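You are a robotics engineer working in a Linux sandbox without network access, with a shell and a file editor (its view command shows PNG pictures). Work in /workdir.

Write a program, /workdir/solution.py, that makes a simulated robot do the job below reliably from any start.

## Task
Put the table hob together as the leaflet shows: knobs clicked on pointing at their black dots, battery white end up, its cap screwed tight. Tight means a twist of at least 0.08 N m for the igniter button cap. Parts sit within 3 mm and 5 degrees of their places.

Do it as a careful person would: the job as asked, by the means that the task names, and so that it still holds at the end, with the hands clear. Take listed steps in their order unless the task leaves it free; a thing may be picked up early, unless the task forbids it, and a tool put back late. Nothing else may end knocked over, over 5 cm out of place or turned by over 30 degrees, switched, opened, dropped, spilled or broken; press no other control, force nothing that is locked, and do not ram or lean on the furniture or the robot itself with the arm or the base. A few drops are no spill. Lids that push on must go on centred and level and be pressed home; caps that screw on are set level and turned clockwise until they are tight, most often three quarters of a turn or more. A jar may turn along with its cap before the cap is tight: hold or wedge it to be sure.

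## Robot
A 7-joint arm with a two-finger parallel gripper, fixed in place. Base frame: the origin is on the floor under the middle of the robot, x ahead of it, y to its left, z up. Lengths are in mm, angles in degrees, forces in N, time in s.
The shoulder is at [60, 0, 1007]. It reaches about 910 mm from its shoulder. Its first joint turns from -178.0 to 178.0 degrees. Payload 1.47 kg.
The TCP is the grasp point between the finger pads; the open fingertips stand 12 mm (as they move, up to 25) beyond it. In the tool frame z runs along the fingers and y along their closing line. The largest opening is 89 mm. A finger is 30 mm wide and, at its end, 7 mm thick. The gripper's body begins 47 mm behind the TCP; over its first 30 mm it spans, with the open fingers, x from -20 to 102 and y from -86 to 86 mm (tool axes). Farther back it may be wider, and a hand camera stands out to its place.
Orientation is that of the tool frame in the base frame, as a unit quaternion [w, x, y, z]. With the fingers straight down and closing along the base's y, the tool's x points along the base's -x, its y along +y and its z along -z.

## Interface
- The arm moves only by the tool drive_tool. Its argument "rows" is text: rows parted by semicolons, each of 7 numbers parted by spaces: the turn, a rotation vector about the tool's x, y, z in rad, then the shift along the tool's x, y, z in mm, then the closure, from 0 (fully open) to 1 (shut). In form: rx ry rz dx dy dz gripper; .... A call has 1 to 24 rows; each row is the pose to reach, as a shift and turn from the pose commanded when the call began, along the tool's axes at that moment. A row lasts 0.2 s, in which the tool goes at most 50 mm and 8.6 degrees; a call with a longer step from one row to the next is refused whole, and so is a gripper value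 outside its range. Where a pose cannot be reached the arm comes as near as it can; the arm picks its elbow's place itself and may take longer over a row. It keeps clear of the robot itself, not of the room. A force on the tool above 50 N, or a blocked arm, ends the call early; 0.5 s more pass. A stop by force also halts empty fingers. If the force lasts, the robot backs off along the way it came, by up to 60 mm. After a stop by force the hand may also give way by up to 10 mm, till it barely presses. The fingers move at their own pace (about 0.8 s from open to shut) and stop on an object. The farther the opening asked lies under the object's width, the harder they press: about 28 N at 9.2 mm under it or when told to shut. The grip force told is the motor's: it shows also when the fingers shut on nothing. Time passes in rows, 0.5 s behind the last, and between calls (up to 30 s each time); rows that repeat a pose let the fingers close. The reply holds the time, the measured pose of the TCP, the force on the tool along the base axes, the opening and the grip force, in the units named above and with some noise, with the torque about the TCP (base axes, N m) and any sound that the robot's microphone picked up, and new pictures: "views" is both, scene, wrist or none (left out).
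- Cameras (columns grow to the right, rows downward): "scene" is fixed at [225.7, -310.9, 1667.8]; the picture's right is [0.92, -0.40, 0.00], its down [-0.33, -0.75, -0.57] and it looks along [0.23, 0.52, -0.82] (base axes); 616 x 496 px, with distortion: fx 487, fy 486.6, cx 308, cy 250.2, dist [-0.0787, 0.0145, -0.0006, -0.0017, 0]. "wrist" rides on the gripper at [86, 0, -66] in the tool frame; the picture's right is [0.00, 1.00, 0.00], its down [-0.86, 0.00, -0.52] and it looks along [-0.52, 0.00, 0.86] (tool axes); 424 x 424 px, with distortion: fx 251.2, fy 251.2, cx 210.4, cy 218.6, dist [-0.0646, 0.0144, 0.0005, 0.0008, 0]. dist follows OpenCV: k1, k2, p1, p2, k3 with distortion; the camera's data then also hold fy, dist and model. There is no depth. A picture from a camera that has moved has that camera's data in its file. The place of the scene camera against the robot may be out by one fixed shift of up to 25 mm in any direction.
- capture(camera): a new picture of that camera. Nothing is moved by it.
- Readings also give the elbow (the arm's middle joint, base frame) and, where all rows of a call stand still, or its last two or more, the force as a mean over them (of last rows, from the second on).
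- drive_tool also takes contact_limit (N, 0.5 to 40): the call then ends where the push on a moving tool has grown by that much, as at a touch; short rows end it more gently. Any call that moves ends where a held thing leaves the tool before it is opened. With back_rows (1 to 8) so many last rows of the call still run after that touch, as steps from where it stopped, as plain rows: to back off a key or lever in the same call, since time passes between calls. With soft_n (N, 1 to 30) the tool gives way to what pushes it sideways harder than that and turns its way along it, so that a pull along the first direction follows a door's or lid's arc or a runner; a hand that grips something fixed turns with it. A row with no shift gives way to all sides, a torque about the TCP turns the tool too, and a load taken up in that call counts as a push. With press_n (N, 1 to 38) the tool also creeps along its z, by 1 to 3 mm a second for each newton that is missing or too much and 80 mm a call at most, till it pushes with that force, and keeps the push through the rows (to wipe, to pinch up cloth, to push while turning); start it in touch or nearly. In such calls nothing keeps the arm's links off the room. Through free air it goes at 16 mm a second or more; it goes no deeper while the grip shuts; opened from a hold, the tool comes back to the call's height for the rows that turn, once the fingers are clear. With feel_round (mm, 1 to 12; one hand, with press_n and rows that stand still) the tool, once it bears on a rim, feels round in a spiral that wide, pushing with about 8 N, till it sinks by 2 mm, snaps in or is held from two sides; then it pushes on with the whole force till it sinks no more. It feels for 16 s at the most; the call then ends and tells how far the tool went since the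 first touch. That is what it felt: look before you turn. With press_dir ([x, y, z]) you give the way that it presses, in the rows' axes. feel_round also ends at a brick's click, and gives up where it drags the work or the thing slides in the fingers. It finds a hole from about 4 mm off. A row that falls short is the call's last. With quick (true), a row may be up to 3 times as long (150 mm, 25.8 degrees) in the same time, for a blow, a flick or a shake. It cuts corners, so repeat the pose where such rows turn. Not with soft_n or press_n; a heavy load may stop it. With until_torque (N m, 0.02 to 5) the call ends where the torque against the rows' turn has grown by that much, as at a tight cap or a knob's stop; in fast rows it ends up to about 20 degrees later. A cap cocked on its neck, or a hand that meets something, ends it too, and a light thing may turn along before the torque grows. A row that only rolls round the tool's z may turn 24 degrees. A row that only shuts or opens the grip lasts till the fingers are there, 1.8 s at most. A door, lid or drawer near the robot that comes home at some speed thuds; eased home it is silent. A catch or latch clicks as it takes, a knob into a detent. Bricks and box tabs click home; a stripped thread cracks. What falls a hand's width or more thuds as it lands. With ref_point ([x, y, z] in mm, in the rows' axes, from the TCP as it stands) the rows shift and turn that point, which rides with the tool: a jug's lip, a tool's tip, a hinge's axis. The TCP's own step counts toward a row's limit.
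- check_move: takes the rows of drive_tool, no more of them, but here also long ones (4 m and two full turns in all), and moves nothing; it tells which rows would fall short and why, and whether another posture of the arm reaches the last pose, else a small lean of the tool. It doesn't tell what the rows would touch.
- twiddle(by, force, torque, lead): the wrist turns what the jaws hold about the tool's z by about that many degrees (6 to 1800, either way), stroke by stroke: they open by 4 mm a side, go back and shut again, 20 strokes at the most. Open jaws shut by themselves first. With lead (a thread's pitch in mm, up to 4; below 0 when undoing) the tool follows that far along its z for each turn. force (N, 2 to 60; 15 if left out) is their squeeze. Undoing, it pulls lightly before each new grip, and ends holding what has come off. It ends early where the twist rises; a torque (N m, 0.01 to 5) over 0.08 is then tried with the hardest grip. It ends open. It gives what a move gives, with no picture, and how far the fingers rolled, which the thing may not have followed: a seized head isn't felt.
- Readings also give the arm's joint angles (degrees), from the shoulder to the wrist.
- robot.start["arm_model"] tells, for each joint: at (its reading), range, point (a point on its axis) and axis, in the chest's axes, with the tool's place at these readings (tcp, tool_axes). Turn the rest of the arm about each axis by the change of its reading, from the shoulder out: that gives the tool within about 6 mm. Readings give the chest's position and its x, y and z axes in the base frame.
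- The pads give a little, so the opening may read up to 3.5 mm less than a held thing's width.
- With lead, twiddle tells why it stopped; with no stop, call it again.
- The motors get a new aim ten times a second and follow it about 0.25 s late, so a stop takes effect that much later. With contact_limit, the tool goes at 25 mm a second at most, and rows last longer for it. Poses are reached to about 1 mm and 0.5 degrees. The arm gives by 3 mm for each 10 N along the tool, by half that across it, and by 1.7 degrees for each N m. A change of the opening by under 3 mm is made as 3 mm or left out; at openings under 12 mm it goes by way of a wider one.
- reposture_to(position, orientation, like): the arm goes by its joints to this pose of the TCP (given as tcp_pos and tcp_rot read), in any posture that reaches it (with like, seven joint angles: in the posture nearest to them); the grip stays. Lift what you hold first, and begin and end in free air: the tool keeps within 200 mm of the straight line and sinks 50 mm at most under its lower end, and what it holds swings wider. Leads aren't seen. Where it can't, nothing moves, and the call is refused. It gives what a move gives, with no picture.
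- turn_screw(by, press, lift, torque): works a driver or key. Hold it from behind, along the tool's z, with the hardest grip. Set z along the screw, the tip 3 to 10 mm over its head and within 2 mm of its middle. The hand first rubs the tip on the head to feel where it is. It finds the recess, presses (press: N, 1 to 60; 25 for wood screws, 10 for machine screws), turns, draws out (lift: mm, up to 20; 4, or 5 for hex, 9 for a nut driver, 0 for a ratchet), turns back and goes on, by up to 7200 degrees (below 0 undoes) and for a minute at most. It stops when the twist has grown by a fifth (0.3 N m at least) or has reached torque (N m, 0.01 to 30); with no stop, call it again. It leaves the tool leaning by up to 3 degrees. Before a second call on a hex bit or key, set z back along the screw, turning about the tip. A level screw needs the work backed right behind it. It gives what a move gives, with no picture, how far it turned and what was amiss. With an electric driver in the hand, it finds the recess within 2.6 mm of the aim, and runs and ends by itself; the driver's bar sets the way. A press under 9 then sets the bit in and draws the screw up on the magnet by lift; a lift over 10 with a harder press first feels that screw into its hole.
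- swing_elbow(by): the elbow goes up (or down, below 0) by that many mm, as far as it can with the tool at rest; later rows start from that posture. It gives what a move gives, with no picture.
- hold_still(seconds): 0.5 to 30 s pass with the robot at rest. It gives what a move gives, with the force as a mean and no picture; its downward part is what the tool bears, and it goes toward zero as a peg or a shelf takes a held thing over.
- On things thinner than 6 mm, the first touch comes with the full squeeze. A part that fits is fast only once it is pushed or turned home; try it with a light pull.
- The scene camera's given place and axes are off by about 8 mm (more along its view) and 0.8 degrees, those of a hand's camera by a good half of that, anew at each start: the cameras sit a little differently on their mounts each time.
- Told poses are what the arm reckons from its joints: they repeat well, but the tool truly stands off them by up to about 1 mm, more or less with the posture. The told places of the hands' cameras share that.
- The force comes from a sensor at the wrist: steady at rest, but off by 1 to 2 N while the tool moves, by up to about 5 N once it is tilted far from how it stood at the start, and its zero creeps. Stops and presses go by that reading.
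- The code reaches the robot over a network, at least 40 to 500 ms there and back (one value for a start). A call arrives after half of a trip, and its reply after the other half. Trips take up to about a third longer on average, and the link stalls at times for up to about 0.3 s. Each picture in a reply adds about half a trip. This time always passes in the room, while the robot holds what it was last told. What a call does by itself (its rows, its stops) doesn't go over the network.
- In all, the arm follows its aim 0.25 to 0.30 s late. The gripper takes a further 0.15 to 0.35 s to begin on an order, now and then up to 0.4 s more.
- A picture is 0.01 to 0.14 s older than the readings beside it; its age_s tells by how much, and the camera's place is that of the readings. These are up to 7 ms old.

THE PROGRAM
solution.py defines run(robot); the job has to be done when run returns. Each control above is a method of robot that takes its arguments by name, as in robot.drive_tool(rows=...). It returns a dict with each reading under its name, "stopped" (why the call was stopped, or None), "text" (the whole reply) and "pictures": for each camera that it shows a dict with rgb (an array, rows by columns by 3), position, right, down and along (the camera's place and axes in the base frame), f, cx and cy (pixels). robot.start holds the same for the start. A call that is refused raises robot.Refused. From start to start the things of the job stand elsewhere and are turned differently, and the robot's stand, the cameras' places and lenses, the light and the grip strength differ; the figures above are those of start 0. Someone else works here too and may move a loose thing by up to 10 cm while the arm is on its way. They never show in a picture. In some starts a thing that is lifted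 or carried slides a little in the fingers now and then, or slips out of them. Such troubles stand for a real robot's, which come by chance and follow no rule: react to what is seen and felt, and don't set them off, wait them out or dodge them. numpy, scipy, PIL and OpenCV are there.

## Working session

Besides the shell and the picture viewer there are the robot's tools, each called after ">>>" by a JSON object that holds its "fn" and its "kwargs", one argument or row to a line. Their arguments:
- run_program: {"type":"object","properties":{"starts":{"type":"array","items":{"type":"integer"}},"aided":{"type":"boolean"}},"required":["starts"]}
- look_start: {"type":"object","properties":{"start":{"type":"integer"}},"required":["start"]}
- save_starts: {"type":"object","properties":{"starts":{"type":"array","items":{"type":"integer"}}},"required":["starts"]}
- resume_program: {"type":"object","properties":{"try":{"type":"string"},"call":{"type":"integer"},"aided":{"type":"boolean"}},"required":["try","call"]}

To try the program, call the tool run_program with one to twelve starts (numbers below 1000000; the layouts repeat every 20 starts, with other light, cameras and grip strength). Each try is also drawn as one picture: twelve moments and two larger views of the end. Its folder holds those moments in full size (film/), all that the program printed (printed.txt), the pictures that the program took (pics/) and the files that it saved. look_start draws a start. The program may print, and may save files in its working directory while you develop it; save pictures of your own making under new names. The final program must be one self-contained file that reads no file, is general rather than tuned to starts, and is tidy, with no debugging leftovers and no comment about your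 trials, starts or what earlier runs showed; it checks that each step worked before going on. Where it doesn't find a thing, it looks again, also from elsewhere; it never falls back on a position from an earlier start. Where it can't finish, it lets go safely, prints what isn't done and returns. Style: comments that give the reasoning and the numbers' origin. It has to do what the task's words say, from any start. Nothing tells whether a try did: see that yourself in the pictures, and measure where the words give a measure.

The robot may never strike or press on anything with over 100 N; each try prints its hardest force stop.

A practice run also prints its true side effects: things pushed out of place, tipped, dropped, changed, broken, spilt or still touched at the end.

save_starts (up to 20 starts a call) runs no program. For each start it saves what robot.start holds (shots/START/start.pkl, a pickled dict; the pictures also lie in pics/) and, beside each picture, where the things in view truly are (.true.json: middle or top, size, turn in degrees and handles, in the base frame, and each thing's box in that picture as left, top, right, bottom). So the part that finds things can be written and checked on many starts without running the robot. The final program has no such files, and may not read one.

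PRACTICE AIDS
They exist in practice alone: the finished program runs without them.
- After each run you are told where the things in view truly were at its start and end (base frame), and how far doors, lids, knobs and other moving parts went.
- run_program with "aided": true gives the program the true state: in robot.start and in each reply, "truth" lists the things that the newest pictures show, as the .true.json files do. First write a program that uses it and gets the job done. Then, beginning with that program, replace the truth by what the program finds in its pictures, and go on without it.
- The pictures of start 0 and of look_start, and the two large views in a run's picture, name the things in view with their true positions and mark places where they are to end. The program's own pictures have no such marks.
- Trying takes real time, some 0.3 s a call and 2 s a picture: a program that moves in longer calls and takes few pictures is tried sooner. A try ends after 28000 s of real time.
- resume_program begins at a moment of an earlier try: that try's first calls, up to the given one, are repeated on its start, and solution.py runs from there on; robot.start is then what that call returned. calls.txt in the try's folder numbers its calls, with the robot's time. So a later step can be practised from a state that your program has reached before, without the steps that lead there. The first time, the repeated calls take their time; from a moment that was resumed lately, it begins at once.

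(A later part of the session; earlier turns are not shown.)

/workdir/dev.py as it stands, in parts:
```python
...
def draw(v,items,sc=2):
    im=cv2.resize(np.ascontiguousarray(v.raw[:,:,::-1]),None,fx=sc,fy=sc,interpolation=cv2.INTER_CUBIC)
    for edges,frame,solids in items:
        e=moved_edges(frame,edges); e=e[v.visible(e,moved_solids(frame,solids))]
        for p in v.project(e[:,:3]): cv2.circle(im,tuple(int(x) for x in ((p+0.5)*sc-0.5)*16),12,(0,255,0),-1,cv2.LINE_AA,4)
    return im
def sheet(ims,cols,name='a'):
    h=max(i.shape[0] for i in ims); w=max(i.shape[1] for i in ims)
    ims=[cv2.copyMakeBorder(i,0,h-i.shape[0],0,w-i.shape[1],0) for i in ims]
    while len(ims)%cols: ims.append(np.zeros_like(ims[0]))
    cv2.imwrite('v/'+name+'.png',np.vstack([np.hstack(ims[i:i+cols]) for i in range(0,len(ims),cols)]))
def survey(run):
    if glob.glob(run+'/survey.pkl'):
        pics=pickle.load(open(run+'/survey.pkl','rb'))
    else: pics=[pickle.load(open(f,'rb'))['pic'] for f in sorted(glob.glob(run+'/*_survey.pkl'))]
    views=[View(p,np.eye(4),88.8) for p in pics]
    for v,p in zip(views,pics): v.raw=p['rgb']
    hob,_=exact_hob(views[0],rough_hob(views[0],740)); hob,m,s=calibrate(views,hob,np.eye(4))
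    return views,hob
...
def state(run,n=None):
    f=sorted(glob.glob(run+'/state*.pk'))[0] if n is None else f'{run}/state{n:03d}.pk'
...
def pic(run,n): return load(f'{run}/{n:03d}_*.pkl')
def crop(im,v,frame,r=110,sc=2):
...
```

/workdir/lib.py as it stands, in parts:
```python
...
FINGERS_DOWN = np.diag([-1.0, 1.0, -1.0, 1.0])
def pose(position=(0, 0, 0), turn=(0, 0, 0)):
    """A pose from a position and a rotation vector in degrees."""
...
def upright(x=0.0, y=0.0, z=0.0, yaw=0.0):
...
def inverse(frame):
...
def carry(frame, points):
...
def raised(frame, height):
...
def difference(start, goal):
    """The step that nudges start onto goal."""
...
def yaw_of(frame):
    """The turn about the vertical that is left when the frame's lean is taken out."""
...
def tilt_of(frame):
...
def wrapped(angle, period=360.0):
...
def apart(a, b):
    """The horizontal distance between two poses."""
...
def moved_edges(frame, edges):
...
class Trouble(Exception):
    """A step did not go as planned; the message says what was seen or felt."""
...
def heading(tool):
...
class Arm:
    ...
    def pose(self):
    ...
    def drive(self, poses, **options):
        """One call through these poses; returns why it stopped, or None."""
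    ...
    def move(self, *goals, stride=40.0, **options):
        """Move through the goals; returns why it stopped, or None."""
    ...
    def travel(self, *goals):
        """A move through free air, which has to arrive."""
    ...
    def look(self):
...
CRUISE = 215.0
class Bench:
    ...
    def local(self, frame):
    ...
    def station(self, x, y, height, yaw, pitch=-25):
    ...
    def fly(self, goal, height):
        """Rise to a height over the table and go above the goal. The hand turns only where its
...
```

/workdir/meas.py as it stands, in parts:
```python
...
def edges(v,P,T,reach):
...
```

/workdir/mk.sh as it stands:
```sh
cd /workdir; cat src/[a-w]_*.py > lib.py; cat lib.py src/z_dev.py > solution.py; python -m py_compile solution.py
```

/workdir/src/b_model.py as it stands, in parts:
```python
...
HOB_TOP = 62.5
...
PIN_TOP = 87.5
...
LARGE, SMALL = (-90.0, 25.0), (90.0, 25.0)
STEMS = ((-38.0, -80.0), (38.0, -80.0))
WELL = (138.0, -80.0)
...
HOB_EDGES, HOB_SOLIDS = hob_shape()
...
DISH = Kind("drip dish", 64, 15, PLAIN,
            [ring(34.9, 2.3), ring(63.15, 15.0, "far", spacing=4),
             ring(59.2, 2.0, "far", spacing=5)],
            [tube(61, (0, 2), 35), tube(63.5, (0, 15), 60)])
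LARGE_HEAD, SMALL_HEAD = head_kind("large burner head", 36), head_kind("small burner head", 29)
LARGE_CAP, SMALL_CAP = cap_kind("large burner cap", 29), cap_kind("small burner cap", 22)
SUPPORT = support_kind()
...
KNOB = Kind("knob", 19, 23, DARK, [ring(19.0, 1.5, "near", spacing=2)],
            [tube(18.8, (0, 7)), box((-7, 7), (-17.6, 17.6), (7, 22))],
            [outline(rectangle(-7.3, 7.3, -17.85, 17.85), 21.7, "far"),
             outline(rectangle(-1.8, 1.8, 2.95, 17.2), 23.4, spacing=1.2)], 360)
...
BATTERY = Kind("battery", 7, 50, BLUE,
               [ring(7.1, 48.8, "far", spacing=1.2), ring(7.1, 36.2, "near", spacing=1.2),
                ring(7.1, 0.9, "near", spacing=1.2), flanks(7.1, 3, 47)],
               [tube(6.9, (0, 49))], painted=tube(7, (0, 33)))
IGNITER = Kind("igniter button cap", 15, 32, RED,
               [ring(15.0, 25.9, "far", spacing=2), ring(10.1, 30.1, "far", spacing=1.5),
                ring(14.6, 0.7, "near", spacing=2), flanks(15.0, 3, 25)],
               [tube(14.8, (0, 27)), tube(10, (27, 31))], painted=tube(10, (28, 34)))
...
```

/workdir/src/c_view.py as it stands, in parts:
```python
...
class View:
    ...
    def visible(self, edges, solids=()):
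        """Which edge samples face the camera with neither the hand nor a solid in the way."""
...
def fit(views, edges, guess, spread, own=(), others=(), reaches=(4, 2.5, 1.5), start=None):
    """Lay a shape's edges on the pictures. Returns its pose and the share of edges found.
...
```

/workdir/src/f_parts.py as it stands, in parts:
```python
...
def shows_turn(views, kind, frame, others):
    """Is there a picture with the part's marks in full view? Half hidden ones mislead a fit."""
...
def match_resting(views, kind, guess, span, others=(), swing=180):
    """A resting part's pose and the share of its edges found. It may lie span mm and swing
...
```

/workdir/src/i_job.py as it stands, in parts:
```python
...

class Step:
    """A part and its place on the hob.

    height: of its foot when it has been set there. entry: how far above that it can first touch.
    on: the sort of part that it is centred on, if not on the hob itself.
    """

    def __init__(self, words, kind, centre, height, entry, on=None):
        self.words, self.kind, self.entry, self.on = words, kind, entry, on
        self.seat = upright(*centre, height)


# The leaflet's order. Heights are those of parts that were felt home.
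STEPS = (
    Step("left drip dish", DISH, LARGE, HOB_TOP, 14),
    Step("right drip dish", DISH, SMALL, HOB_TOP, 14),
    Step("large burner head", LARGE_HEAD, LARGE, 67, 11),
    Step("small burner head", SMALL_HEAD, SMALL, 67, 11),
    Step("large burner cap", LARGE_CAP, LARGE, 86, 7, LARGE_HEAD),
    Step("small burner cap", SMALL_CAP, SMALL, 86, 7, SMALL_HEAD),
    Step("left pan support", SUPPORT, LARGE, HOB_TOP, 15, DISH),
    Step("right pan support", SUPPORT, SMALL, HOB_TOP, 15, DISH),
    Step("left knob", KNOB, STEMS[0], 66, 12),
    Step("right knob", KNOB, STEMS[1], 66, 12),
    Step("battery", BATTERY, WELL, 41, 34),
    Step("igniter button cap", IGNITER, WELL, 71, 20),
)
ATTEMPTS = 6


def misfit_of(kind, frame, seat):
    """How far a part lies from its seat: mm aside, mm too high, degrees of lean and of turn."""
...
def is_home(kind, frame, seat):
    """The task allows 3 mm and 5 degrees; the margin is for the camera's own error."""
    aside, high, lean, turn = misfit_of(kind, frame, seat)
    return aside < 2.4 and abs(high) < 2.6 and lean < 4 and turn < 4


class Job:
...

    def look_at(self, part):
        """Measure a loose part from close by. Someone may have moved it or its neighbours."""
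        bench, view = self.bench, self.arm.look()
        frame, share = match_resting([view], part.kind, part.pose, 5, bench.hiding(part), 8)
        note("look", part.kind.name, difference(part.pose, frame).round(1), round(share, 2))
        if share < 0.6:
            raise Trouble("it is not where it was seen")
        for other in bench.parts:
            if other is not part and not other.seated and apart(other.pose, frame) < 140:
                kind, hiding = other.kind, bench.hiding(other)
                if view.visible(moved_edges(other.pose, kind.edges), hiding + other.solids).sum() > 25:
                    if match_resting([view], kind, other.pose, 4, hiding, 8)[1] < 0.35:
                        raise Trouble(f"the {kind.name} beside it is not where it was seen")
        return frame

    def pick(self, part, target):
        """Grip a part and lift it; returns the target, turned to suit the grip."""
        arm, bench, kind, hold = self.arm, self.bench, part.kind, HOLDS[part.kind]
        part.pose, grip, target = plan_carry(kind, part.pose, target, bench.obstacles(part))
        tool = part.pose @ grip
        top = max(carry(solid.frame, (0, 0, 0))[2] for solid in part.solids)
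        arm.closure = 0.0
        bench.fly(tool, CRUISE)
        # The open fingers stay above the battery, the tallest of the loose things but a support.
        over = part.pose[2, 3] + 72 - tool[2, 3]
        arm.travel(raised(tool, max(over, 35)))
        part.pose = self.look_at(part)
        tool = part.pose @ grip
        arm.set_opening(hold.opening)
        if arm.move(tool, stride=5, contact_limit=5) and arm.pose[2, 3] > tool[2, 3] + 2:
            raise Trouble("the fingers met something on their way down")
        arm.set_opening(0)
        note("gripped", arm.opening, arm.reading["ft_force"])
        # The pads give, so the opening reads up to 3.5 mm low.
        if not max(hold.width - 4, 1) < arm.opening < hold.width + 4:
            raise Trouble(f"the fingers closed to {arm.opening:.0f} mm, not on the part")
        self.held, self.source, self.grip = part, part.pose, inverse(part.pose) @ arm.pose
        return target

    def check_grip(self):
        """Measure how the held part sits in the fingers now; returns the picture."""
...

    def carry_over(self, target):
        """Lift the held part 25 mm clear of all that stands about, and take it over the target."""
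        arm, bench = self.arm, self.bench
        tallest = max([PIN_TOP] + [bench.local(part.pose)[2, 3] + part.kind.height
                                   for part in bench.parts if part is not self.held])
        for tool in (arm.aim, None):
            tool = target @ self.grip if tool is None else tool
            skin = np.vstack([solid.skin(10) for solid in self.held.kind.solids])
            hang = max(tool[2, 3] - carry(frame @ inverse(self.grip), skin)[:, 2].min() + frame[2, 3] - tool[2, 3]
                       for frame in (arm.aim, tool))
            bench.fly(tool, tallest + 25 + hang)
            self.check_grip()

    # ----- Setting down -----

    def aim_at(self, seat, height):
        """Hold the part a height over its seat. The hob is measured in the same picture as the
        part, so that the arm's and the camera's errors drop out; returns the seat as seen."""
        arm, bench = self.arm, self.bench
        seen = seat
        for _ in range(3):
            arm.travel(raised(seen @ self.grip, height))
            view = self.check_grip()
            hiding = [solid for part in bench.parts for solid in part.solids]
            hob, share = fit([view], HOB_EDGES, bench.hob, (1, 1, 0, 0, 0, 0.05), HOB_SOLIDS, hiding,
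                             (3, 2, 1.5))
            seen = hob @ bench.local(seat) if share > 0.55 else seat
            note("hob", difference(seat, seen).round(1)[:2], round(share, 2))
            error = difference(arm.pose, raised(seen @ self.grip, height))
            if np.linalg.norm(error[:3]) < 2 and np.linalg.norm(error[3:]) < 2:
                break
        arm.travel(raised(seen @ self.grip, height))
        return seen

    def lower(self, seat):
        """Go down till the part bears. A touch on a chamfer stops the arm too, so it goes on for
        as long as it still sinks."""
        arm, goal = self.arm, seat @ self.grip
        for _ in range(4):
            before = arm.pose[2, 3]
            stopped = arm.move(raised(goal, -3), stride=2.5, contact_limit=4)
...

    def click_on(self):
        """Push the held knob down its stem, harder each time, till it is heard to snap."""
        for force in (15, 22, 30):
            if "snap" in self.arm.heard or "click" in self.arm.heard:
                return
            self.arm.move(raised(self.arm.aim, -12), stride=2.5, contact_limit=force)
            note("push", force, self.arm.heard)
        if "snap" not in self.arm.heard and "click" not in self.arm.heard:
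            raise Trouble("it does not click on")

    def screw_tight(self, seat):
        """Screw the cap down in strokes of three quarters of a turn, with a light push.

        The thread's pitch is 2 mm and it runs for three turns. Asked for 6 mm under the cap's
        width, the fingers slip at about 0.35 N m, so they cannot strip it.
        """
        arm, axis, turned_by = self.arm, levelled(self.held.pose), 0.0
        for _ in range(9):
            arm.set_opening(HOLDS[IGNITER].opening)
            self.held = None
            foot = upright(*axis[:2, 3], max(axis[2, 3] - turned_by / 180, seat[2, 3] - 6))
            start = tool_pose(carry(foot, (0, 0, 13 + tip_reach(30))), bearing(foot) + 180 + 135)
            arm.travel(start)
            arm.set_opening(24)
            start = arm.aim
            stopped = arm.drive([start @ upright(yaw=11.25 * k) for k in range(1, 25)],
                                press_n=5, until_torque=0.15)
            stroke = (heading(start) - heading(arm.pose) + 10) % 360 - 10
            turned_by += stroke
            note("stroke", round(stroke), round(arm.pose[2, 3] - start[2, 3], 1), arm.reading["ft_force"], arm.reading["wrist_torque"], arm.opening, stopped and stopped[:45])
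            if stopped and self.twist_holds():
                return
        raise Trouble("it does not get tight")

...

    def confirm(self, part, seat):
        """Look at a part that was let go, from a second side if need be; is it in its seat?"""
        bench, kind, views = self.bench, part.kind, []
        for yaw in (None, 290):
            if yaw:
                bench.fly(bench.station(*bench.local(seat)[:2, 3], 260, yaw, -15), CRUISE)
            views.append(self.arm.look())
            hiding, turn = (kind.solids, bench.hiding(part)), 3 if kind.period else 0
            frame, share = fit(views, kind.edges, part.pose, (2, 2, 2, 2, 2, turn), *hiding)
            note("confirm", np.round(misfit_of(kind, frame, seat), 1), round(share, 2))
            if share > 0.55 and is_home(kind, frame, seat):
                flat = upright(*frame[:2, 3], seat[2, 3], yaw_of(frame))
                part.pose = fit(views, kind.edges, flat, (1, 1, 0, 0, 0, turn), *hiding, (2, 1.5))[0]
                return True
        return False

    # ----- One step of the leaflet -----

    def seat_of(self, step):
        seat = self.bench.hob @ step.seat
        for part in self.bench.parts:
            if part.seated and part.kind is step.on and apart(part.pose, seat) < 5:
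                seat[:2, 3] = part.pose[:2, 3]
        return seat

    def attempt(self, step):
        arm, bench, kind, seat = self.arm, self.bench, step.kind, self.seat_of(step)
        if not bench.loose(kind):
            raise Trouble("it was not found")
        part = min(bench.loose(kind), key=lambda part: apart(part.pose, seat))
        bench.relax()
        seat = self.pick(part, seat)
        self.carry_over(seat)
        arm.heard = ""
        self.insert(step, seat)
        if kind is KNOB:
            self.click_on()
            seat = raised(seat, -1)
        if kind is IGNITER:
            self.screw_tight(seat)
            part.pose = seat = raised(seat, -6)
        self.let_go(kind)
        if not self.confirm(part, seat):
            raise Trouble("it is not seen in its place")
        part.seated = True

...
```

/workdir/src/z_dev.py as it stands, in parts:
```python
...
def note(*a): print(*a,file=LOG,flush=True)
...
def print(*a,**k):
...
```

```bash
cd /workdir; python - <<'E'
def sub(f,a,b,n=1):
    s=open(f).read(); assert s.count(a)>=1,(f,a); open(f,'w').write(s.replace(a,b) if n==0 else s.replace(a,b,n))
def between(f,a,b,new):
    s=open(f).read(); i=s.index(a); j=s.index(b,i); open(f,'w').write(s[:i]+new+s[j:])
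f='src/i_job.py'
between(f,'class Step:','ATTEMPTS = 6','''class Step:
    """A part and its place on the hob.

    height: of its foot when it is home. short: how far above that it is let go, pushed or screwed
    on. entry: how far above that again it can first touch. on: the sort of part that centres it.
    """

    def __init__(self, words, kind, centre, height, entry, short=0.0, on=None):
        self.words, self.kind, self.entry, self.short, self.on = words, kind, entry, short, on
        self.seat = upright(*centre, height)


# The leaflet's order. Heights are those of parts that were felt home.
STEPS = (
    Step("left drip dish", DISH, LARGE, HOB_TOP, 25),
    Step("right drip dish", DISH, SMALL, HOB_TOP, 25),
    Step("large burner head", LARGE_HEAD, LARGE, 67, 11),
    Step("small burner head", SMALL_HEAD, SMALL, 67, 11),
    Step("large burner cap", LARGE_CAP, LARGE, 86.2, 7, on=LARGE_HEAD),
    Step("small burner cap", SMALL_CAP, SMALL, 86.2, 7, on=SMALL_HEAD),
    Step("left pan support", SUPPORT, LARGE, HOB_TOP, 15, on=DISH),
    Step("right pan support", SUPPORT, SMALL, HOB_TOP, 15, on=DISH),
    Step("left knob", KNOB, STEMS[0], 65, 12, 1.4),
    Step("right knob", KNOB, STEMS[1], 65, 12, 1.4),
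    # The fingers stop above the well's rim, and the battery slides down the rest of the well.
    Step("battery", BATTERY, WELL, 39.5, 21, 14),
    Step("igniter button cap", IGNITER, WELL, 65, 19, 6),
)
''')
sub(f,'''    return aside < 2.4 and abs(high) < 2.6 and lean < 4 and turn < 4''','''    return aside < 2.4 and high < 2.4 and lean < 4 and turn < 4''')
between(f,'    def look_at(self, part):','    def pick(','''    def look_at(self, part):
        """Measure a loose part from close by. Someone may have moved it or its neighbours."""
        bench, view, hiding = self.bench, self.arm.look(), self.bench.hiding(part)
        swing = 8 * shows_turn([view], part.kind, part.pose, hiding)
        frame, share = match_resting([view], part.kind, part.pose, 5, hiding, swing)
        note("look", difference(part.pose, frame).round(1)[[0, 1, 5]], round(share, 2), swing)
        if share < 0.6:
            raise Trouble("it is not where it was seen")
        for other in bench.parts:
            if other is not part and not other.seated and apart(other.pose, frame) < 140:
                kind, hiding = other.kind, bench.hiding(other)
                if view.visible(moved_edges(other.pose, kind.edges), hiding + other.solids).sum() > 25:
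                    if match_resting([view], kind, other.pose, 4, hiding, 0)[1] < 0.35:
                        raise Trouble(f"the {kind.name} beside it is not where it was seen")
        return frame

''')
sub(f,'''        top = max(carry(solid.frame, (0, 0, 0))[2] for solid in part.solids)
''','')
sub(f,'''        note("gripped", arm.opening, arm.reading["ft_force"])''','''        note("gripped", arm.opening, round(wrapped(heading(arm.pose) - yaw_of(part.pose))), round(tilt_of(arm.pose @ FINGERS_DOWN)))''')
between(f,'    def carry_over(self, target):','    def click_on(','''    def carry_over(self, target):
        """Lift the held part 25 mm clear of all that stands about, and take it over the target."""
        bench, tool = self.bench, target @ self.grip
        tallest = max([PIN_TOP] + [bench.local(part.pose)[2, 3] + part.kind.height
                                   for part in bench.parts if part is not self.held])
        skin = carry(inverse(self.grip), np.vstack([s.skin(10) for s in self.held.kind.solids]))
        hang = max(frame[2, 3] - carry(frame, skin)[:, 2].min() for frame in (self.arm.aim, tool))
        bench.fly(tool, tallest + 25 + hang)
        self.check_grip()

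    # ----- Setting down -----

    def seat_in(self, view, seat):
        """Where a seat lies by the hob's edges in this very picture. Against a part in the same
        picture, the errors of the arm and of the camera drop out."""
        bench = self.bench
        hiding = [solid for part in bench.parts for solid in part.solids]
        hob, share = fit([view], HOB_EDGES, bench.hob, (1, 1, 0, 0, 0, 0.05), HOB_SOLIDS, hiding,
                         (3, 2, 1.5))
        note("hob", difference(bench.hob, hob).round(1)[:2], round(share, 2))
        return hob @ bench.local(seat) if share > 0.55 else seat

    def aim_at(self, seat, height):
        """Hold the part level at a height over its seat; returns the seat as seen from there."""
        arm, seen = self.arm, seat
        for _ in range(3):
            arm.travel(raised(seen @ self.grip, height))
            seen = self.seat_in(self.check_grip(), seat)
            error = difference(arm.pose, raised(seen @ self.grip, height))
            if np.linalg.norm(error[:3]) < 2 and np.linalg.norm(error[3:]) < 2:
                break
        arm.travel(raised(seen @ self.grip, height))
        return seen

    def lower(self, seat):
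        """Go down till the part bears; did it get as low as the seat? A touch on a chamfer stops
        the arm too, so it goes on for as long as it still sinks."""
        arm, goal = self.arm, seat @ self.grip
        for _ in range(4):
            before = arm.pose[2, 3]
            stopped = arm.move(raised(goal, -3), stride=2.5, contact_limit=4)
            note("lower", round(arm.pose[2, 3] - goal[2, 3], 1), arm.reading["ft_force"], stopped and stopped[-25:])
            if stopped and "left the tool" in stopped:
                raise Trouble("it slipped out of the fingers")
            if arm.pose[2, 3] < goal[2, 3] + 1.2:
                return True
            if not stopped or arm.pose[2, 3] > before - 0.7:
                break
        return False

    def settles(self, seat):
        """Lower the part into its seat. Where it bears early, it may have slid in the fingers."""
        if self.lower(seat):
            self.held.pose = self.arm.pose @ inverse(self.grip)
            return True
        self.check_grip()
        note("set", np.round(misfit_of(self.held.kind, self.held.pose, seat), 1))
        return is_home(self.held.kind, self.held.pose, seat)

    def insert(self, step, seat):
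        """Set the held part into its seat; where it catches, aim anew, and then feel round."""
        arm = self.arm
        for attempt in range(3):
            # The fast way down ends high enough for a part that slides in the fingers.
            seen = self.aim_at(seat, step.entry + 12)
            if self.settles(seen):
                return
            if attempt:
                arm.drive([arm.aim] * 3, press_n=8, feel_round=3)
                if self.settles(seen):
                    return
            arm.travel(raised(arm.aim, seen[2, 3] + step.entry + 12 - self.held.pose[2, 3]))
        raise Trouble("it does not go into its place")

''')
sub(f,'max(axis[2, 3] - turned_by / 180, seat[2, 3] - 6))','max(axis[2, 3] - turned_by / 180, seat[2, 3]))')
between(f,'    def confirm(self, part, seat):','    # ----- One step','''    def sits_in(self, view, part, seat):
        """Does this picture show the part level in its seat?"""
        kind, hiding = part.kind, self.bench.hiding(part)
        seen = self.seat_in(view, seat)
        guess = upright(*part.pose[:2, 3], seat[2, 3], yaw_of(part.pose))
        turn = 3 * shows_turn([view], kind, guess, hiding)
        frame, share = fit([view], kind.edges, guess, (2, 2, 0, 0, 0, turn), kind.solids, hiding)
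        note("confirm", np.round(misfit_of(kind, frame, seen), 1)[[0, 3]], round(share, 2), turn)
        if share < 0.65 or not is_home(kind, frame, seen):
            return False
        part.pose = seat @ inverse(seen) @ frame
        return True

    def confirm(self, part, seat):
        """Look at a part that was let go, from a second side if need be; is it in its seat?"""
        bench = self.bench
        if self.sits_in(self.arm.look(), part, seat):
            return True
        bench.fly(bench.station(*bench.local(seat)[:2, 3], 260, 290, -15), CRUISE)
        return self.sits_in(self.arm.look(), part, seat)

''')
sub(f,'''                seat[:2, 3] = part.pose[:2, 3]
''','''                # Half way there lies within both the play on that part and the task's 3 mm.
                seat[:2, 3] = (seat[:2, 3] + part.pose[:2, 3]) / 2
''')
sub(f,'''        self.insert(step, seat)
        if kind is KNOB:
            self.click_on()
            seat = raised(seat, -1)
        if kind is IGNITER:
            self.screw_tight(seat)
            part.pose = seat = raised(seat, -6)
''','''        self.insert(step, raised(seat, step.short))
        if kind is KNOB:
            self.click_on()
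        if kind is IGNITER:
            self.screw_tight(seat)
''')
sub(f,'''            note("stroke", round(stroke), round(arm.pose[2, 3] - start[2, 3], 1), arm.reading["ft_force"], arm.reading["wrist_torque"], arm.opening, stopped and stopped[:45])''','''            note("stroke", round(stroke), round(arm.pose[2, 3] - start[2, 3], 1), arm.reading["wrist_torque"][2], arm.opening, bool(stopped))''')
open('src/z_dev.py','a').write('''
import time as _t, collections as _c
class _Proxy:
    def __init__(s,r): s._r=r; s.start=r.start; s.Refused=r.Refused; s.T=_c.Counter(); s.N=_c.Counter()
    def __getattr__(s,k):
        def f(**a):
            t=_t.time()
            try:
                r=getattr(s._r,k)(**a)
                if r.get('heard'): note('HEARD',r['heard'],r['time_s'])
                if r.get('stopped') and 'left the tool' in r['stopped']: note('SLIP at',r['tcp_pos'],r['time_s'])
                return r
            finally: s.T[k]+=_t.time()-t; s.N[k]+=1
        return f
_run=run
def run(robot):
    p=_Proxy(robot); t=_t.time(); c=_t.process_time()
    try: _run(p)
    finally: note('WALL',round(_t.time()-t),'cpu',round(_t.process_time()-c),{k:(p.N[k],round(v)) for k,v in p.T.items()},_t.strftime('%H:%M:%S'))
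''')
E
sh mk.sh; python t14.py runs/015_start1 | cut -c1-150
```

```text
Traceback (most recent call last):
  File "/workdir/t14.py", line 4, in <module>
    views,hob=survey(run); T=truth(int(run.split('start')[1])); t0=time.time()
              ~~~~~~^^^^^
  File "<string>", line 23, in survey
IndexError: list index out of range
```

```bash
cd /workdir; sed -i "s#sorted(glob.glob(run+'/\*_survey.pkl'))\]#(sorted(glob.glob(run+'/*_survey.pkl')) or sorted(glob.glob(run+'/*.pkl'))[:10])]#" dev.py; python t14.py runs/015_start1 runs/010_start4 runs/009_start16 | cut -c1-120
```

```text
runs/015_start1 atlas 0.5
   drip dish      0.55,0.90 OK0.4 | 0.51,0.97 OK0.7 | 0.17,0.00 - | 0.16,0.00 - | 0.15,0.00 -
   large burner h 0.55,0.32 shead | 0.54,0.98 OK0.2/0 | 0.50,0.33 l cap | 0.31,0.24 - | 0.30,0.23 -
   small burner h 0.62,0.37 l cap | 0.60,0.95 OK0.8/-1 | 0.59,0.30 - | 0.56,0.35 tknob | 0.55,0.24 s cap
   large burner c 0.76,0.85 OK0.3 | 0.75,0.31 s cap | 0.58,0.14 kknob | 0.55,0.18 kknob | 0.39,0.67 shead
   small burner c 0.79,0.98 OK0.4 | 0.70,0.37 kknob | 0.67,0.45 kknob | 0.43,0.13 l cap | 0.31,0.25 -
   pan support    0.51,0.97 OK1.0/-0 | 0.27,0.97 OK0.3/0 | 0.16,0.16 - | 0.16,0.10 - | 0.14,0.20 -
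   knob           0.77,0.26 s cap | 0.74,0.87 OK0.3/1 | 0.65,0.96 OK0.7/0 | 0.45,0.17 l cap | 0.43,0.18 l cap
   battery        0.39,0.88 OK0.5
   igniter button 0.75,0.92 OK0.8 | 0.68,0.24 - | 0.34,0.34 kknob | 0.31,0.41 kknob | 0.22,0.18 btery
4.2
runs/010_start4 atlas 0.4
   drip dish      0.55,0.91 OK1.3 | 0.48,0.99 OK0.2 | 0.22,0.00 - | 0.18,0.10 - | 0.18,0.23 -
   large burner h 0.55,0.99 OK0.7/-0 | 0.53,0.40 shead | 0.51,0.28 l cap | 0.37,0.16 - | 0.34,0.29 -
   small burner h 0.60,0.41 l cap | 0.57,0.43 tknob | 0.56,0.92 OK0.2/0 | 0.56,0.32 s cap | 0.48,0.30 -
   large burner c 0.74,0.78 OK1.0 | 0.72,0.29 s cap | 0.56,0.35 kknob | 0.45,0.27 kknob | 0.42,0.11 -
   small burner c 0.72,0.55 kknob | 0.71,0.84 OK0.8 | 0.49,0.42 kknob | 0.44,0.22 l cap | 0.43,0.21 -
   pan support    0.30,0.98 OK0.4/0 | 0.22,0.97 OK1.1/-0 | 0.14,0.15 - | 0.12,0.15 - | 0.11,0.08 -
   knob           0.74,0.99 OK0.5/-0 | 0.69,0.22 s cap | 0.53,0.94 OK0.4/0 | 0.44,0.21 l cap | 0.43,0.27 -
   battery        0.36,0.94 OK0.1 | 0.10,0.55 -
   igniter button 0.73,0.99 OK0.3 | 0.70,0.38 r cap | 0.36,0.55 kknob | 0.21,0.26 btery | 0.18,0.44 kknob
3.8
runs/009_start16 atlas 0.3
   drip dish      0.54,0.90 OK0.6 | 0.47,0.99 OK1.3 | 0.29,0.10 - | 0.16,0.38 - | 0.15,0.25 -
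   large burner h 0.55,0.96 OK1.3/0 | 0.54,0.33 shead | 0.52,0.22 l cap | 0.37,0.25 - | 0.36,0.20 -
   small burner h 0.61,0.37 l cap | 0.57,0.35 - | 0.56,0.93 OK1.8/0 | 0.54,0.16 s cap | 0.54,0.31 -
   large burner c 0.77,0.91 OK1.3 | 0.72,0.27 s cap | 0.52,0.20 kknob | 0.41,0.08 - | 0.37,0.25 kknob
   small burner c 0.72,0.85 OK1.5 | 0.68,0.45 kknob | 0.48,0.50 kknob | 0.46,0.34 l cap | 0.36,0.51 -
   pan support    0.52,0.98 OK1.4/-0 | 0.22,0.98 OK0.8/-0 | 0.11,0.11 - | 0.10,0.17 -
   knob           0.75,0.90 OK0.9/0 | 0.65,0.30 s cap | 0.43,0.21 l cap | 0.42,0.20 l cap | 0.39,0.88 OK1.8/-1
   battery        0.43,0.97 OK1.1 | 0.10,0.00 -
   igniter button 0.67,0.27 - | 0.51,0.90 OK1.2 | 0.36,0.42 kknob | 0.21,0.32 - | 0.19,0.30 btery
3.6
```

>>> {"fn": "run_program", "kwargs": {
  "starts": [2,3,5,6]
}}

```text
start 2: the program ran to its end; ended at 502 s after 280 calls; force stops 0; side effects: none; picture: runs/016_start2/film.png
truly, at the start (base frame, mm): drip dish middle [449.0, 422.0, 747.0], turned 93.0 degrees; large burner head middle [470.0, 293.0, 753.0], turned -109.0 degrees; large burner cap middle [457.0, 118.0, 747.0], turned 176.0 degrees; pan support middle [631.0, 374.0, 767.0], turned -90.0 degrees; drip dish middle [558.0, -162.0, 747.0], turned 179.0 degrees; small burner head middle [390.0, -225.0, 753.0], turned 90.0 degrees; small burner cap middle [431.0, 43.0, 747.0], turned -174.0 degrees; pan support middle [800.0, -259.0, 767.0], turned -63.0 degrees; battery middle [439.0, 220.0, 765.0], turned -101.0 degrees; hob knob middle [381.0, 222.0, 752.0], turned -3.0 degrees; hob knob middle [505.0, -20.0, 752.0], turned -88.0 degrees; igniter button cap middle [457.0, -120.0, 756.0], turned 14.0 degrees; table hob middle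 [655.0, 100.0, 784.0], turned -90.0 degrees
truly, at the end (base frame, mm): drip dish middle [681.0, 190.0, 809.0], turned 64.0 degrees; large burner head middle [680.0, 189.0, 820.0], turned -90.0 degrees; large burner cap middle [679.0, 189.0, 833.0], turned 131.0 degrees; pan support middle [680.0, 189.0, 829.0], turned -90.0 degrees; drip dish middle [680.0, 9.0, 809.0], turned -152.0 degrees; small burner head middle [680.0, 9.0, 820.0], turned -89.0 degrees; small burner cap middle [680.0, 10.0, 833.0], turned 171.0 degrees; pan support middle [680.0, 9.0, 829.0], turned 0.0 degrees; hob knob middle [575.0, 62.0, 816.0], turned -90.0 degrees; hob knob middle [575.0, 138.0, 816.0], turned -90.0 degrees; igniter button cap middle [575.0, -38.0, 821.0], turned 30.0 degrees; table hob middle [655.0, 100.0, 784.0], turned -90.0 degrees; leaflet middle [905.0, 87.0, 873.0], turned -83.0 degrees
truly, parts that move: light switch rocker turns from -7 (shut) to 7 (open) degrees: -7 at the start, -7 to -7 on the way, -7 at the end
left knob: the hand cannot get at it
The hob is together.

start 3: the program ran to its end; ended at 379 s after 235 calls; force stops 0; side effects: none; picture: runs/016_start3/film.png
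truly, at the start (base frame, mm): drip dish middle [462.0, 422.0, 747.0], turned -178.0 degrees; large burner head middle [292.0, 212.0, 753.0], turned 92.0 degrees; large burner cap middle [386.0, 265.0, 747.0], turned 16.0 degrees; pan support middle [617.0, 413.0, 767.0], turned -91.0 degrees; drip dish middle [395.0, -134.0, 747.0], turned -172.0 degrees; small burner head middle [389.0, 95.0, 753.0], turned 83.0 degrees; small burner cap middle [388.0, 7.0, 747.0], turned -177.0 degrees; pan support middle [610.0, -118.0, 767.0], turned 88.0 degrees; battery middle [268.0, 146.0, 765.0], turned 36.0 degrees; hob knob middle [331.0, 353.0, 752.0], turned -83.0 degrees; hob knob middle [323.0, -19.0, 752.0], turned 56.0 degrees; igniter button cap middle [323.0, 71.0, 756.0], turned 170.0 degrees; table hob middle [555.0, 150.0, 784.0], turned -90.0 degrees
truly, at the end (base frame, mm): drip dish middle [581.0, 240.0, 809.0], turned 138.0 degrees; large burner head middle [580.0, 240.0, 820.0], turned -91.0 degrees; large burner cap middle [579.0, 240.0, 833.0], turned 17.0 degrees; pan support middle [617.0, 413.0, 767.0], turned -91.0 degrees; drip dish middle [580.0, 60.0, 809.0], turned -143.0 degrees; small burner head middle [581.0, 60.0, 820.0], turned -89.0 degrees; small burner cap middle [388.0, 7.0, 747.0], turned -177.0 degrees; pan support middle [610.0, -118.0, 767.0], turned 88.0 degrees; battery middle [268.0, 146.0, 765.0], turned 36.0 degrees; hob knob middle [331.0, 353.0, 752.0], turned -83.0 degrees; hob knob middle [323.0, -19.0, 752.0], turned 56.0 degrees; igniter button cap middle [323.0, 71.0, 756.0], turned 170.0 degrees; table hob middle [555.0, 150.0, 784.0], turned -90.0 degrees
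large burner cap: it is not where it was seen
large burner cap: it is not where it was seen
large burner cap: it is not seen in its place
large burner cap: it was not found
large burner cap: it was not found
large burner cap: it was not found
Not done: large burner cap, small burner cap, left pan support, right pan support, left knob, right knob, battery, igniter button cap

start 5: the program ran to its end; ended at 762 s after 398 calls; force stops 0; side effects: none; picture: runs/016_start5/film.png
truly, at the start (base frame, mm): drip dish middle [405.0, 425.0, 747.0], turned 180.0 degrees; large burner head middle [317.0, 301.0, 753.0], turned 90.0 degrees; large burner cap middle [361.0, 200.0, 747.0], turned 164.0 degrees; pan support middle [583.0, 453.0, 767.0], turned -43.0 degrees; drip dish middle [361.0, -135.0, 747.0], turned -172.0 degrees; small burner head middle [386.0, 0.0, 753.0], turned -67.0 degrees; small burner cap middle [369.0, 113.0, 747.0], turned -25.0 degrees; pan support middle [572.0, -154.0, 767.0], turned -178.0 degrees; battery middle [312.0, 135.0, 765.0], turned 10.0 degrees; hob knob middle [292.0, 396.0, 752.0], turned -168.0 degrees; hob knob middle [298.0, -1.0, 752.0], turned 133.0 degrees; igniter button cap middle [289.0, 63.0, 756.0], turned 162.0 degrees; table hob middle [555.0, 150.0, 784.0], turned -90.0 degrees
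truly, at the end (base frame, mm): drip dish middle [580.0, 240.0, 809.0], turned 133.0 degrees; large burner head middle [581.0, 240.0, 820.0], turned -91.0 degrees; large burner cap middle [581.0, 240.0, 833.0], turned 133.0 degrees; pan support middle [581.0, 240.0, 829.0], turned 0.0 degrees; drip dish middle [580.0, 60.0, 809.0], turned -142.0 degrees; small burner head middle [580.0, 60.0, 820.0], turned -91.0 degrees; small burner cap middle [580.0, 61.0, 833.0], turned -56.0 degrees; pan support middle [579.0, 60.0, 829.0], turned -90.0 degrees; battery middle [315.0, 97.0, 747.0], turned -79.0 degrees; hob knob middle [475.0, 112.0, 816.0], turned -90.0 degrees; hob knob middle [475.0, 188.0, 816.0], turned -90.0 degrees; igniter button cap middle [289.0, 63.0, 756.0], turned 162.0 degrees; table hob middle [555.0, 150.0, 784.0], turned -90.0 degrees
right drip dish: it is not where it was seen
right knob: the arm fell short of its goal
battery: stopped in row 11: the held thing left the tool; the commanded pose is now the measured one
battery: the hand cannot get at it
battery: the hand cannot get at it
battery: the hand cannot get at it
battery: the hand cannot get at it
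battery: the hand cannot get at it
Not done: battery, igniter button cap

start 6: the program ran to its end; ended at 377 s after 231 calls; force stops 0; side effects: none; picture: runs/016_start6/film.png
truly, at the start (base frame, mm): drip dish middle [392.0, 429.0, 747.0], turned 164.0 degrees; large burner head middle [341.0, 272.0, 753.0], turned -91.0 degrees; large burner cap middle [384.0, 175.0, 747.0], turned 169.0 degrees; pan support middle [571.0, 420.0, 767.0], turned -94.0 degrees; drip dish middle [438.0, -135.0, 747.0], turned 16.0 degrees; small burner head middle [367.0, 14.0, 753.0], turned -59.0 degrees; small burner cap middle [362.0, 99.0, 747.0], turned -89.0 degrees; pan support middle [687.0, -174.0, 767.0], turned 85.0 degrees; battery middle [283.0, 97.0, 765.0], turned 162.0 degrees; hob knob middle [265.0, 366.0, 752.0], turned 54.0 degrees; hob knob middle [295.0, -162.0, 752.0], turned 172.0 degrees; igniter button cap middle [268.0, -9.0, 756.0], turned -6.0 degrees; table hob middle [555.0, 150.0, 784.0], turned -90.0 degrees
truly, at the end (base frame, mm): drip dish middle [581.0, 240.0, 809.0], turned 132.0 degrees; large burner head middle [581.0, 240.0, 820.0], turned -91.0 degrees; large burner cap middle [580.0, 240.0, 833.0], turned 153.0 degrees; pan support middle [571.0, 420.0, 767.0], turned -94.0 degrees; drip dish middle [581.0, 60.0, 809.0], turned 46.0 degrees; small burner head middle [581.0, 60.0, 820.0], turned -90.0 degrees; small burner cap middle [362.0, 99.0, 747.0], turned -89.0 degrees; pan support middle [687.0, -174.0, 767.0], turned 85.0 degrees; battery middle [283.0, 97.0, 765.0], turned 162.0 degrees; hob knob middle [265.0, 366.0, 752.0], turned 54.0 degrees; hob knob middle [295.0, -162.0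, 752.0], turned 172.0 degrees; igniter button cap middle [268.0, -9.0, 756.0], turned -6.0 degrees; table hob middle [555.0, 150.0, 784.0], turned -90.0 degrees; leaflet middle [792.0, 255.0, 873.0], turned -90.0 degrees
truly, parts that move: light switch rocker turns from -7 (shut) to 7 (open) degrees: -7 at the start, -7 to -7 on the way, -7 at the end
large burner cap: it is not seen in its place
large burner cap: it was not found
large burner cap: it was not found
large burner cap: it was not found
large burner cap: the hand cannot get at it
large burner cap: it was not found
Not done: large burner cap, small burner cap, left pan support, right pan support, left knob, right knob, battery, igniter button cap
```

```bash
cd /workdir; cat > lg.sh <<'E'
# usage: lg.sh run [from-regex [to-regex]]
cut -c1-200 runs/$1/log.txt | sed -n "/${2:-.}/,/${3:-^WALL}/p" | tr '\n' ';' | sed 's/;STEP/\nSTEP/g; s/  */ /g; s/\[ /[/g; s/ \]/]/g; s/-0\. /0 /g; s/0\. /0 /g; s/np.float64//g'; echo
E
grep -h WALL runs/016*/log.txt; sh lg.sh 016_start2
```

```text
WALL 403 cpu 12 {'drive_tool': (208, 342), 'capture': (72, 45)} 14:09:33
WALL 231 cpu 23 {'drive_tool': (155, 158), 'capture': (78, 45), 'reposture_to': (2, 2)} 14:06:41
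WALL 484 cpu 31 {'drive_tool': (273, 363), 'capture': (121, 83), 'reposture_to': (4, 3)} 14:10:52
WALL 231 cpu 24 {'drive_tool': (151, 155), 'capture': (77, 47), 'reposture_to': (3, 3)} 14:06:41
[1] PARTS 10 hob [654.8 99.2 739.2] -90.0 mount [-7.4 5.4 -5.4 -0.4 0 -0.1] sides ((-387.0), (540.0)) strangers 12 missing []; [('igniter', 220, -198, 0, 0), ('knob', -122, -274, 0, 0), ('small b', 325, -265, 0, 0), ('knob', 120, -150, 0, 0), ('pan sup', -274, -24, 0, 0), ('large b', -194, -186, 0, 0), ('drip di', 262, -9
STEP left drip dish 0 32.5;[11] look [-0.3 0.6 0.] 0.92 0;gripped 4.5 0 9;[12] held [-1.1 -0.6 -0.2 -0.3 0 0.] 0.89;[13] held [-0.1 0.1 -0.2 0 0.1 -0.] 0.96;hob [0.4 0.] 0.92;lower -0.5 [-0.2, -0.3, 0.4] far along as the tool got;[14] hob [-0.2 0.4] 0.88;confirm [1.4 0.] 0.76 0
STEP right drip dish 0 67.8;[15] look [0.1 0.6 0.] 0.91 0;gripped 4.5 0 9;[16] held [0 0 -0.2 -0.5 0.2 -0.] 0.85;[17] held [0 0.1 -0.2 0.1 0.1 -0.] 0.95;hob [-0.2 0.5] 0.77;lower -0.3 [0.0, 0.0, 0.8] far along as the tool got;[18] hob [-0.1 0.5] 0.96;confirm [0.5 0.] 0.73 0
STEP large burner head 0 95.7;[19] look [0.2 0.2 0.] 0.91 0;gripped 52.0 -90 0;[20] held [-0.3 0.1 1. -0.1 -0.3 -0.] 0.81;[21] held [0 0 -0.1 -0.1 -0.2 0.] 0.92;hob [-0.5 0.1] 0.96;lower 0.8 [0.2, 0.1, 0.7] far along as the tool got;[22] hob [0 0.4] 0.89;confirm [0.6 0.1] 0.87 0
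STEP small burner head 0 123.4;[23] look [-0.4 0.1 0.] 0.91 0;gripped 38.1 -90 0;[24] held [-0.3 0.4 0.9 0 -0.1 0.] 0.7;[25] held [0.1 0.1 0.1 0 -0.1 0.] 0.8;hob [0.4 0.6] 0.94;lower 0.8 [0.2, 0.1, 0.5] far along as the tool got;[26] hob [-0.1 0.6] 0.95;confirm [1. 0.1] 0.76 0
STEP large burner cap 0 158.0;[27] look [0.1 0 0.] 0.78 0;gripped 57.9 0 0;[28] held [0.3 0.7 0.6 0.1 0 -0.] 0.87;[29] held [0.1 -0.1 0.1 0 0 -0.] 0.94;hob [-0.3 0.1] 1.0;lower 1.6 [-0.1, -0.1, 0.4] far along as the tool got;lower 1.3 [-0.2, 0.1, 1.1] far along as the tool got;[30] held [-0.2 0.1 -0.3 -0.1 -0.1 0.] 0.86;set [0.5 1. 0.3 0.];[31] hob [-0.1 0.4] 0.99;confirm [0.9 0.] 0.65 0
STEP small burner cap 0 184.4;[32] look [0.6 0.8 0.] 0.82 0;gripped 43.5 0 0;[33] held [-0.1 -0.2 0.6 0 0 0.] 0.89;[34] held [0.2 -0.1 0.2 0 0 -0.] 0.85;hob [0.1 0.7] 0.96;lower 1.5 [0.1, 0.1, 0.5] far along as the tool got;lower 1.4 [-0.3, -0.1, 0.3] far along as the tool got;[35] held [0 0.1 -0.2 0 -0.1 -0.] 0.85;set [0.4 1.2 0.5 0.];[36] hob [-0.1 0.6] 0.96;confirm [0.8 0.] 0.73 0
STEP left pan support 0 211.6;[37] look [0.1 0.7 0.] 0.89 8;gripped 6.1 45 0;[38] held [-0.1 0.3 0.4 -0.3 0.3 0.2] 0.99;[39] held [0 0 0 0 0 0.] 0.99;hob [-0.2 0.2] 0.88;lower 0.2 [-0.2, -0.1, -1.2] far along as the tool got;[40] hob [-0.4 0.1] 1.0;confirm [0.3 0.2] 0.8 3
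STEP right pan support 0 239.4;[41] look [0.2 0 -0.] 0.94 8;gripped 6.1 45 10;[42] held [-1.1 0.2 -0.1 -0.3 0.3 0.4] 0.98;[43] held [0 0 0 0 0 0.] 1.0;hob [0.1 0.4] 0.97;lower 0.3 [0.0, -0.3, -1.2] far along as the tool got;[44] hob [0.2 0.4] 0.98;confirm [0.4 0.3] 0.84 3
STEP left knob 0 267.7;!! left knob: the hand cannot get at it
STEP left knob 1 272.6;PARTS 53 hob [654.8 99.2 739.2] -90.0 mount [-7.4 5.4 -5.4 -0.4 0 -0.1] sides ((-387.0), (540.0)) strangers 9 missing []; [('igniter', 220, -198, 0, 0), ('knob', -122, -274, 0, 0), ('knob', 120, -150, 0, 0), ('battery', -120, -216, 0, 0)];[54] look [0 0.5 0.] 0.94 0;gripped 14.1 -90 0;[55] held [0.1 -0.6 0.5 0 0.1 -0.2] 0.9;[56] held [0.2 0 0.3 0 0.2 0.] 1.0;hob [0.1 0.4] 0.98;lower -0.1 [-0.3, 0.1, 0.9] far along as the tool got;push 15 ;HEARD snap 328.1;push 22 snap;[57] hob [0.1 0.3] 0.98;confirm [0.2 0.4] 0.94 3
STEP right knob 0 332.6;[58] look [-0.1 0.4 -0.1] 0.93 8;gripped 14.1 -90 0;[59] held [-0.2 0.5 0.5 0 0.1 0.2] 0.9;[60] held [0.2 0 0.4 0 0.1 0.] 0.98;hob [0 0.2] 0.99;lower 9.9 [-0.8, 0.5, -0.2] far along as the tool got;lower 10.1 [-0.4, 0.0, -0.2] far along as the tool got;[61] held [0.1 0 0.3 0 0.2 0.] 1.0;set [0.4 10.4 0.2 0.3];[62] held [0.1 0 0.2 0 0.1 -0.] 0.98;hob [0 0.6] 0.98;lower 0.4 [-0.4, 0.0, 0.6] far along as the tool got;push 15 ;HEARD snap 366.7;push 22 snap;[63] hob [0 0.3] 0.99;confirm [0.2 0.3] 0.93 3
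STEP battery 0 371.0;[64] look [-0.2 0.4 0.] 0.96 0;gripped 14.1 0 0;[65] held [0 0.2 0.5 0 -0.1 -0.] 1.0;[66] held [0.4 -0.1 0.2 0 -0.1 -0.] 0.98;hob [0.2 0.4] 0.89;lower -3.9 [-0.3, -0.1, -0.3] None;[67] hob [0 0.4] 0.96;confirm [1.5 0.] 0.98 0
STEP igniter button cap 0 397.5;[68] look [0.7 0.8 0.] 0.88 0;gripped 30.1 0 0;[69] held [0 -0.1 1.6 0 0 0.] 0.85;[70] held [-0.2 -0.1 -0.5 0 0 0.] 0.87;hob [0 0.2] 0.93;lower 1.4 [-0.3, 0.0, 0.9] far along as the tool got;lower 1.4 [-0.2, 0.2, 0.8] far along as the tool got;[71] held [0.1 0 -0.2 0 0 0.] 0.76;set [0.6 1.2 0.1 0.];stroke 270 -1.7 0.01 29.6 False;stroke 270 -1.6 0.01 29.6 False;stroke 270 -1.7 0.01 29.6 False;stroke 270 -1.4 -0.04 29.6 True;twist [0.26, 0.19, 0.14];[72] hob [-0.1 0.1] 0.5;confirm [0.5 0.] 1.0 0;!! The hob is together.;WALL 403 cpu 12 {'drive_tool': (208, 342), 'capture': (72, 45)} 14:09:33;
```

```bash
cd /workdir; sh lg.sh 016_start3 'STEP large burner cap 0' | cut -c1-700 | head -4;  sh lg.sh 016_start6 'STEP large burner cap 0' | cut -c1-700 | head -2; ls runs/016_start3/*look_at* runs/016_start3/*confirm* runs/016_start6/*confirm* | xargs -n1 basename | tr '\n' ' '
```

```text
STEP large burner cap 0 154.9;[27] look [-1.1 -0.2 0.] 0.56 0;!! large burner cap: it is not where it was seen
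STEP large burner cap 1 164.6;PARTS 36 hob [555. 150.5 739.6] -89.9 mount [-0.7 -1.7 -6.5 -0.1 -0.2 -0.2] sides ((-387.0), (540.0)) strangers 6 missing []; [('small b', 143, -167, 0, 0), ('igniter', 79, -232, 0, 0), ('knob', 169, -232, 0, 0), ('pan sup', -263, 62, 0, 0), ('knob', -203, -224, 0, 0), ('pan sup', 268, 55, 0, 0), ('large b', -115, -169, ;[37] look [-1. 0.1 0.] 0.55 0;!! large burner cap: it is not where it was seen
STEP large burner cap 2 205.4;PARTS 46 hob [555. 150.5 739.6] -89.9 mount [-0.7 -1.7 -6.5 -0.1 -0.2 -0.2] sides ((-387.0), (534.0)) strangers 9 missing []; [('igniter', 79, -232, 0, 0), ('knob', 168, -232, 0, 0), ('small b', 143, -167, 0, 0), ('knob', -204, -224, 0, 0), ('pan sup', -263, 62, 0, 0), ('pan sup', 268, 55, 0, 0), ('large b', -115, -169, ;[47] look [-0.3 0.3 0.] 0.68 0;gripped 58.0 0 0;[48] held [0.5 -0.5 -0.1 -0.1 0 0.] 0.89;[49] held [0.1 0 0.1 0 -0.1 -0.] 0.84;hob [-0.9 -0.] 0.68;lower 0.8 [-0.3, -0.2, -0.5] far along as the tool got;[50] hob [-0.6 0.1] 1.0;confirm [1.1 0.] 0.57 0;[51] hob [-0.4 0.2] 0.99;confirm [0.4 0.] 0.49 0;!! large burner cap: it is not seen in its place
STEP large burner cap 3 269.8;PARTS 60 hob [555. 150.5 739.6] -89.9 mount [-0.7 -1.7 -6.5 -0.1 -0.2 -0.2] sides ((-387.0), (540.0)) strangers 6 missing ['large burner cap']; [('small b', 143, -167, 0, 0), ('igniter', 79, -232, 0, 0), ('knob', 169, -232, 0, 0), ('pan sup', -263, 62, 0, 0), ('knob', -203, -224, 0, 0), ('pan sup', 268, 55, 0, 0), ('battery', 4, -288, 0, ;!! large burner cap: it was not found
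STEP large burner cap 0 156.1;[28] look [-0.2 -0.2 0.] 0.82 0;gripped 57.5 0 0;[29] held [0.1 0.1 0.3 0.2 0 -0.] 0.81;[30] held [0.1 0.1 0.1 0.1 0 0.] 0.84;hob [-0.2 -0.1] 0.67;lower 0.8 [-0.1, -0.3, 0.6] far along as the tool got;[31] hob [-0.1 -0.1] 0.98;confirm [0.7 0.] 0.58 0;[32] hob [-0.2 0.2] 0.96;confirm [1. 0.] 0.51 0;!! large burner cap: it is not seen in its place
STEP large burner cap 1 186.8;PARTS 41 hob [555.1 149.7 739.2] -90.1 mount [-2.1 0.2 -5.3 -0.3 0.2 -0.1] sides ((-387.0), (540.0)) strangers 8 missing ['large burner cap']; [('small b', 51, -192, 0, 0), ('knob', 312, -260, 0, 0), ('igniter', 159, -287, 0, 0), ('pan sup', -270, 16, 0, 0), ('pan sup', 323, 132, 0, 0), ('knob', -216, -291, 0, 0), ('battery', 53, -272, 0;!! large burner cap: it was not found
011_look_at.pkl 014_confirm.pkl 015_look_at.pkl 018_confirm.pkl 019_look_at.pkl 022_confirm.pkl 023_look_at.pkl 026_confirm.pkl 027_look_at.pkl 037_look_at.pkl 047_look_at.pkl 050_confirm.pkl 051_confirm.pkl 014_confirm.pkl 018_confirm.pkl 019_confirm.pkl 023_confirm.pkl 027_confirm.pkl 031_confirm.pkl 032_confirm.pkl 
```

```bash
cd /workdir; cat > t19.py <<'E'
exec(open('dev.py').read())
ims=[]
for run,n,seat in [('016_start3',27,0),('016_start3',49,1),('016_start3',50,1),('016_start3',51,1),('016_start6',31,1),('016_start6',32,1),('016_start2',27,0),('016_start2',31,1)]:
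    run='runs/'+run; hob,m,g,parts=state(run); v=pic(run,n)
    f=[p for k,p,_ in parts if k is LARGE_CAP][0]
    if seat: f=hob@upright(*LARGE,86.8)
    if n==49: f=raised(f,19)
    f,s=fit([v],LARGE_CAP.edges,f,(2,2,0,0,0,0),LARGE_CAP.solids)
    raw=v.raw.copy(); v.raw=(255*(raw/255.)**0.6).astype(np.uint8)
    r=np.linalg.norm(v.camera[:3,3]-f[:3,3]); sc=max(2,round(r/55))
    a=draw(v,[],sc); b=draw(v,[(LARGE_CAP.edges[::2],f,LARGE_CAP.solids)],sc)
    ims.append(crop(b,v,f,190,sc)); print(round(s,2),end=' ')
sheet(ims,4)
E
python t19.py
```

```text
0.69 0.76 0.63 0.52 0.65 0.52 0.78 0.71 
```

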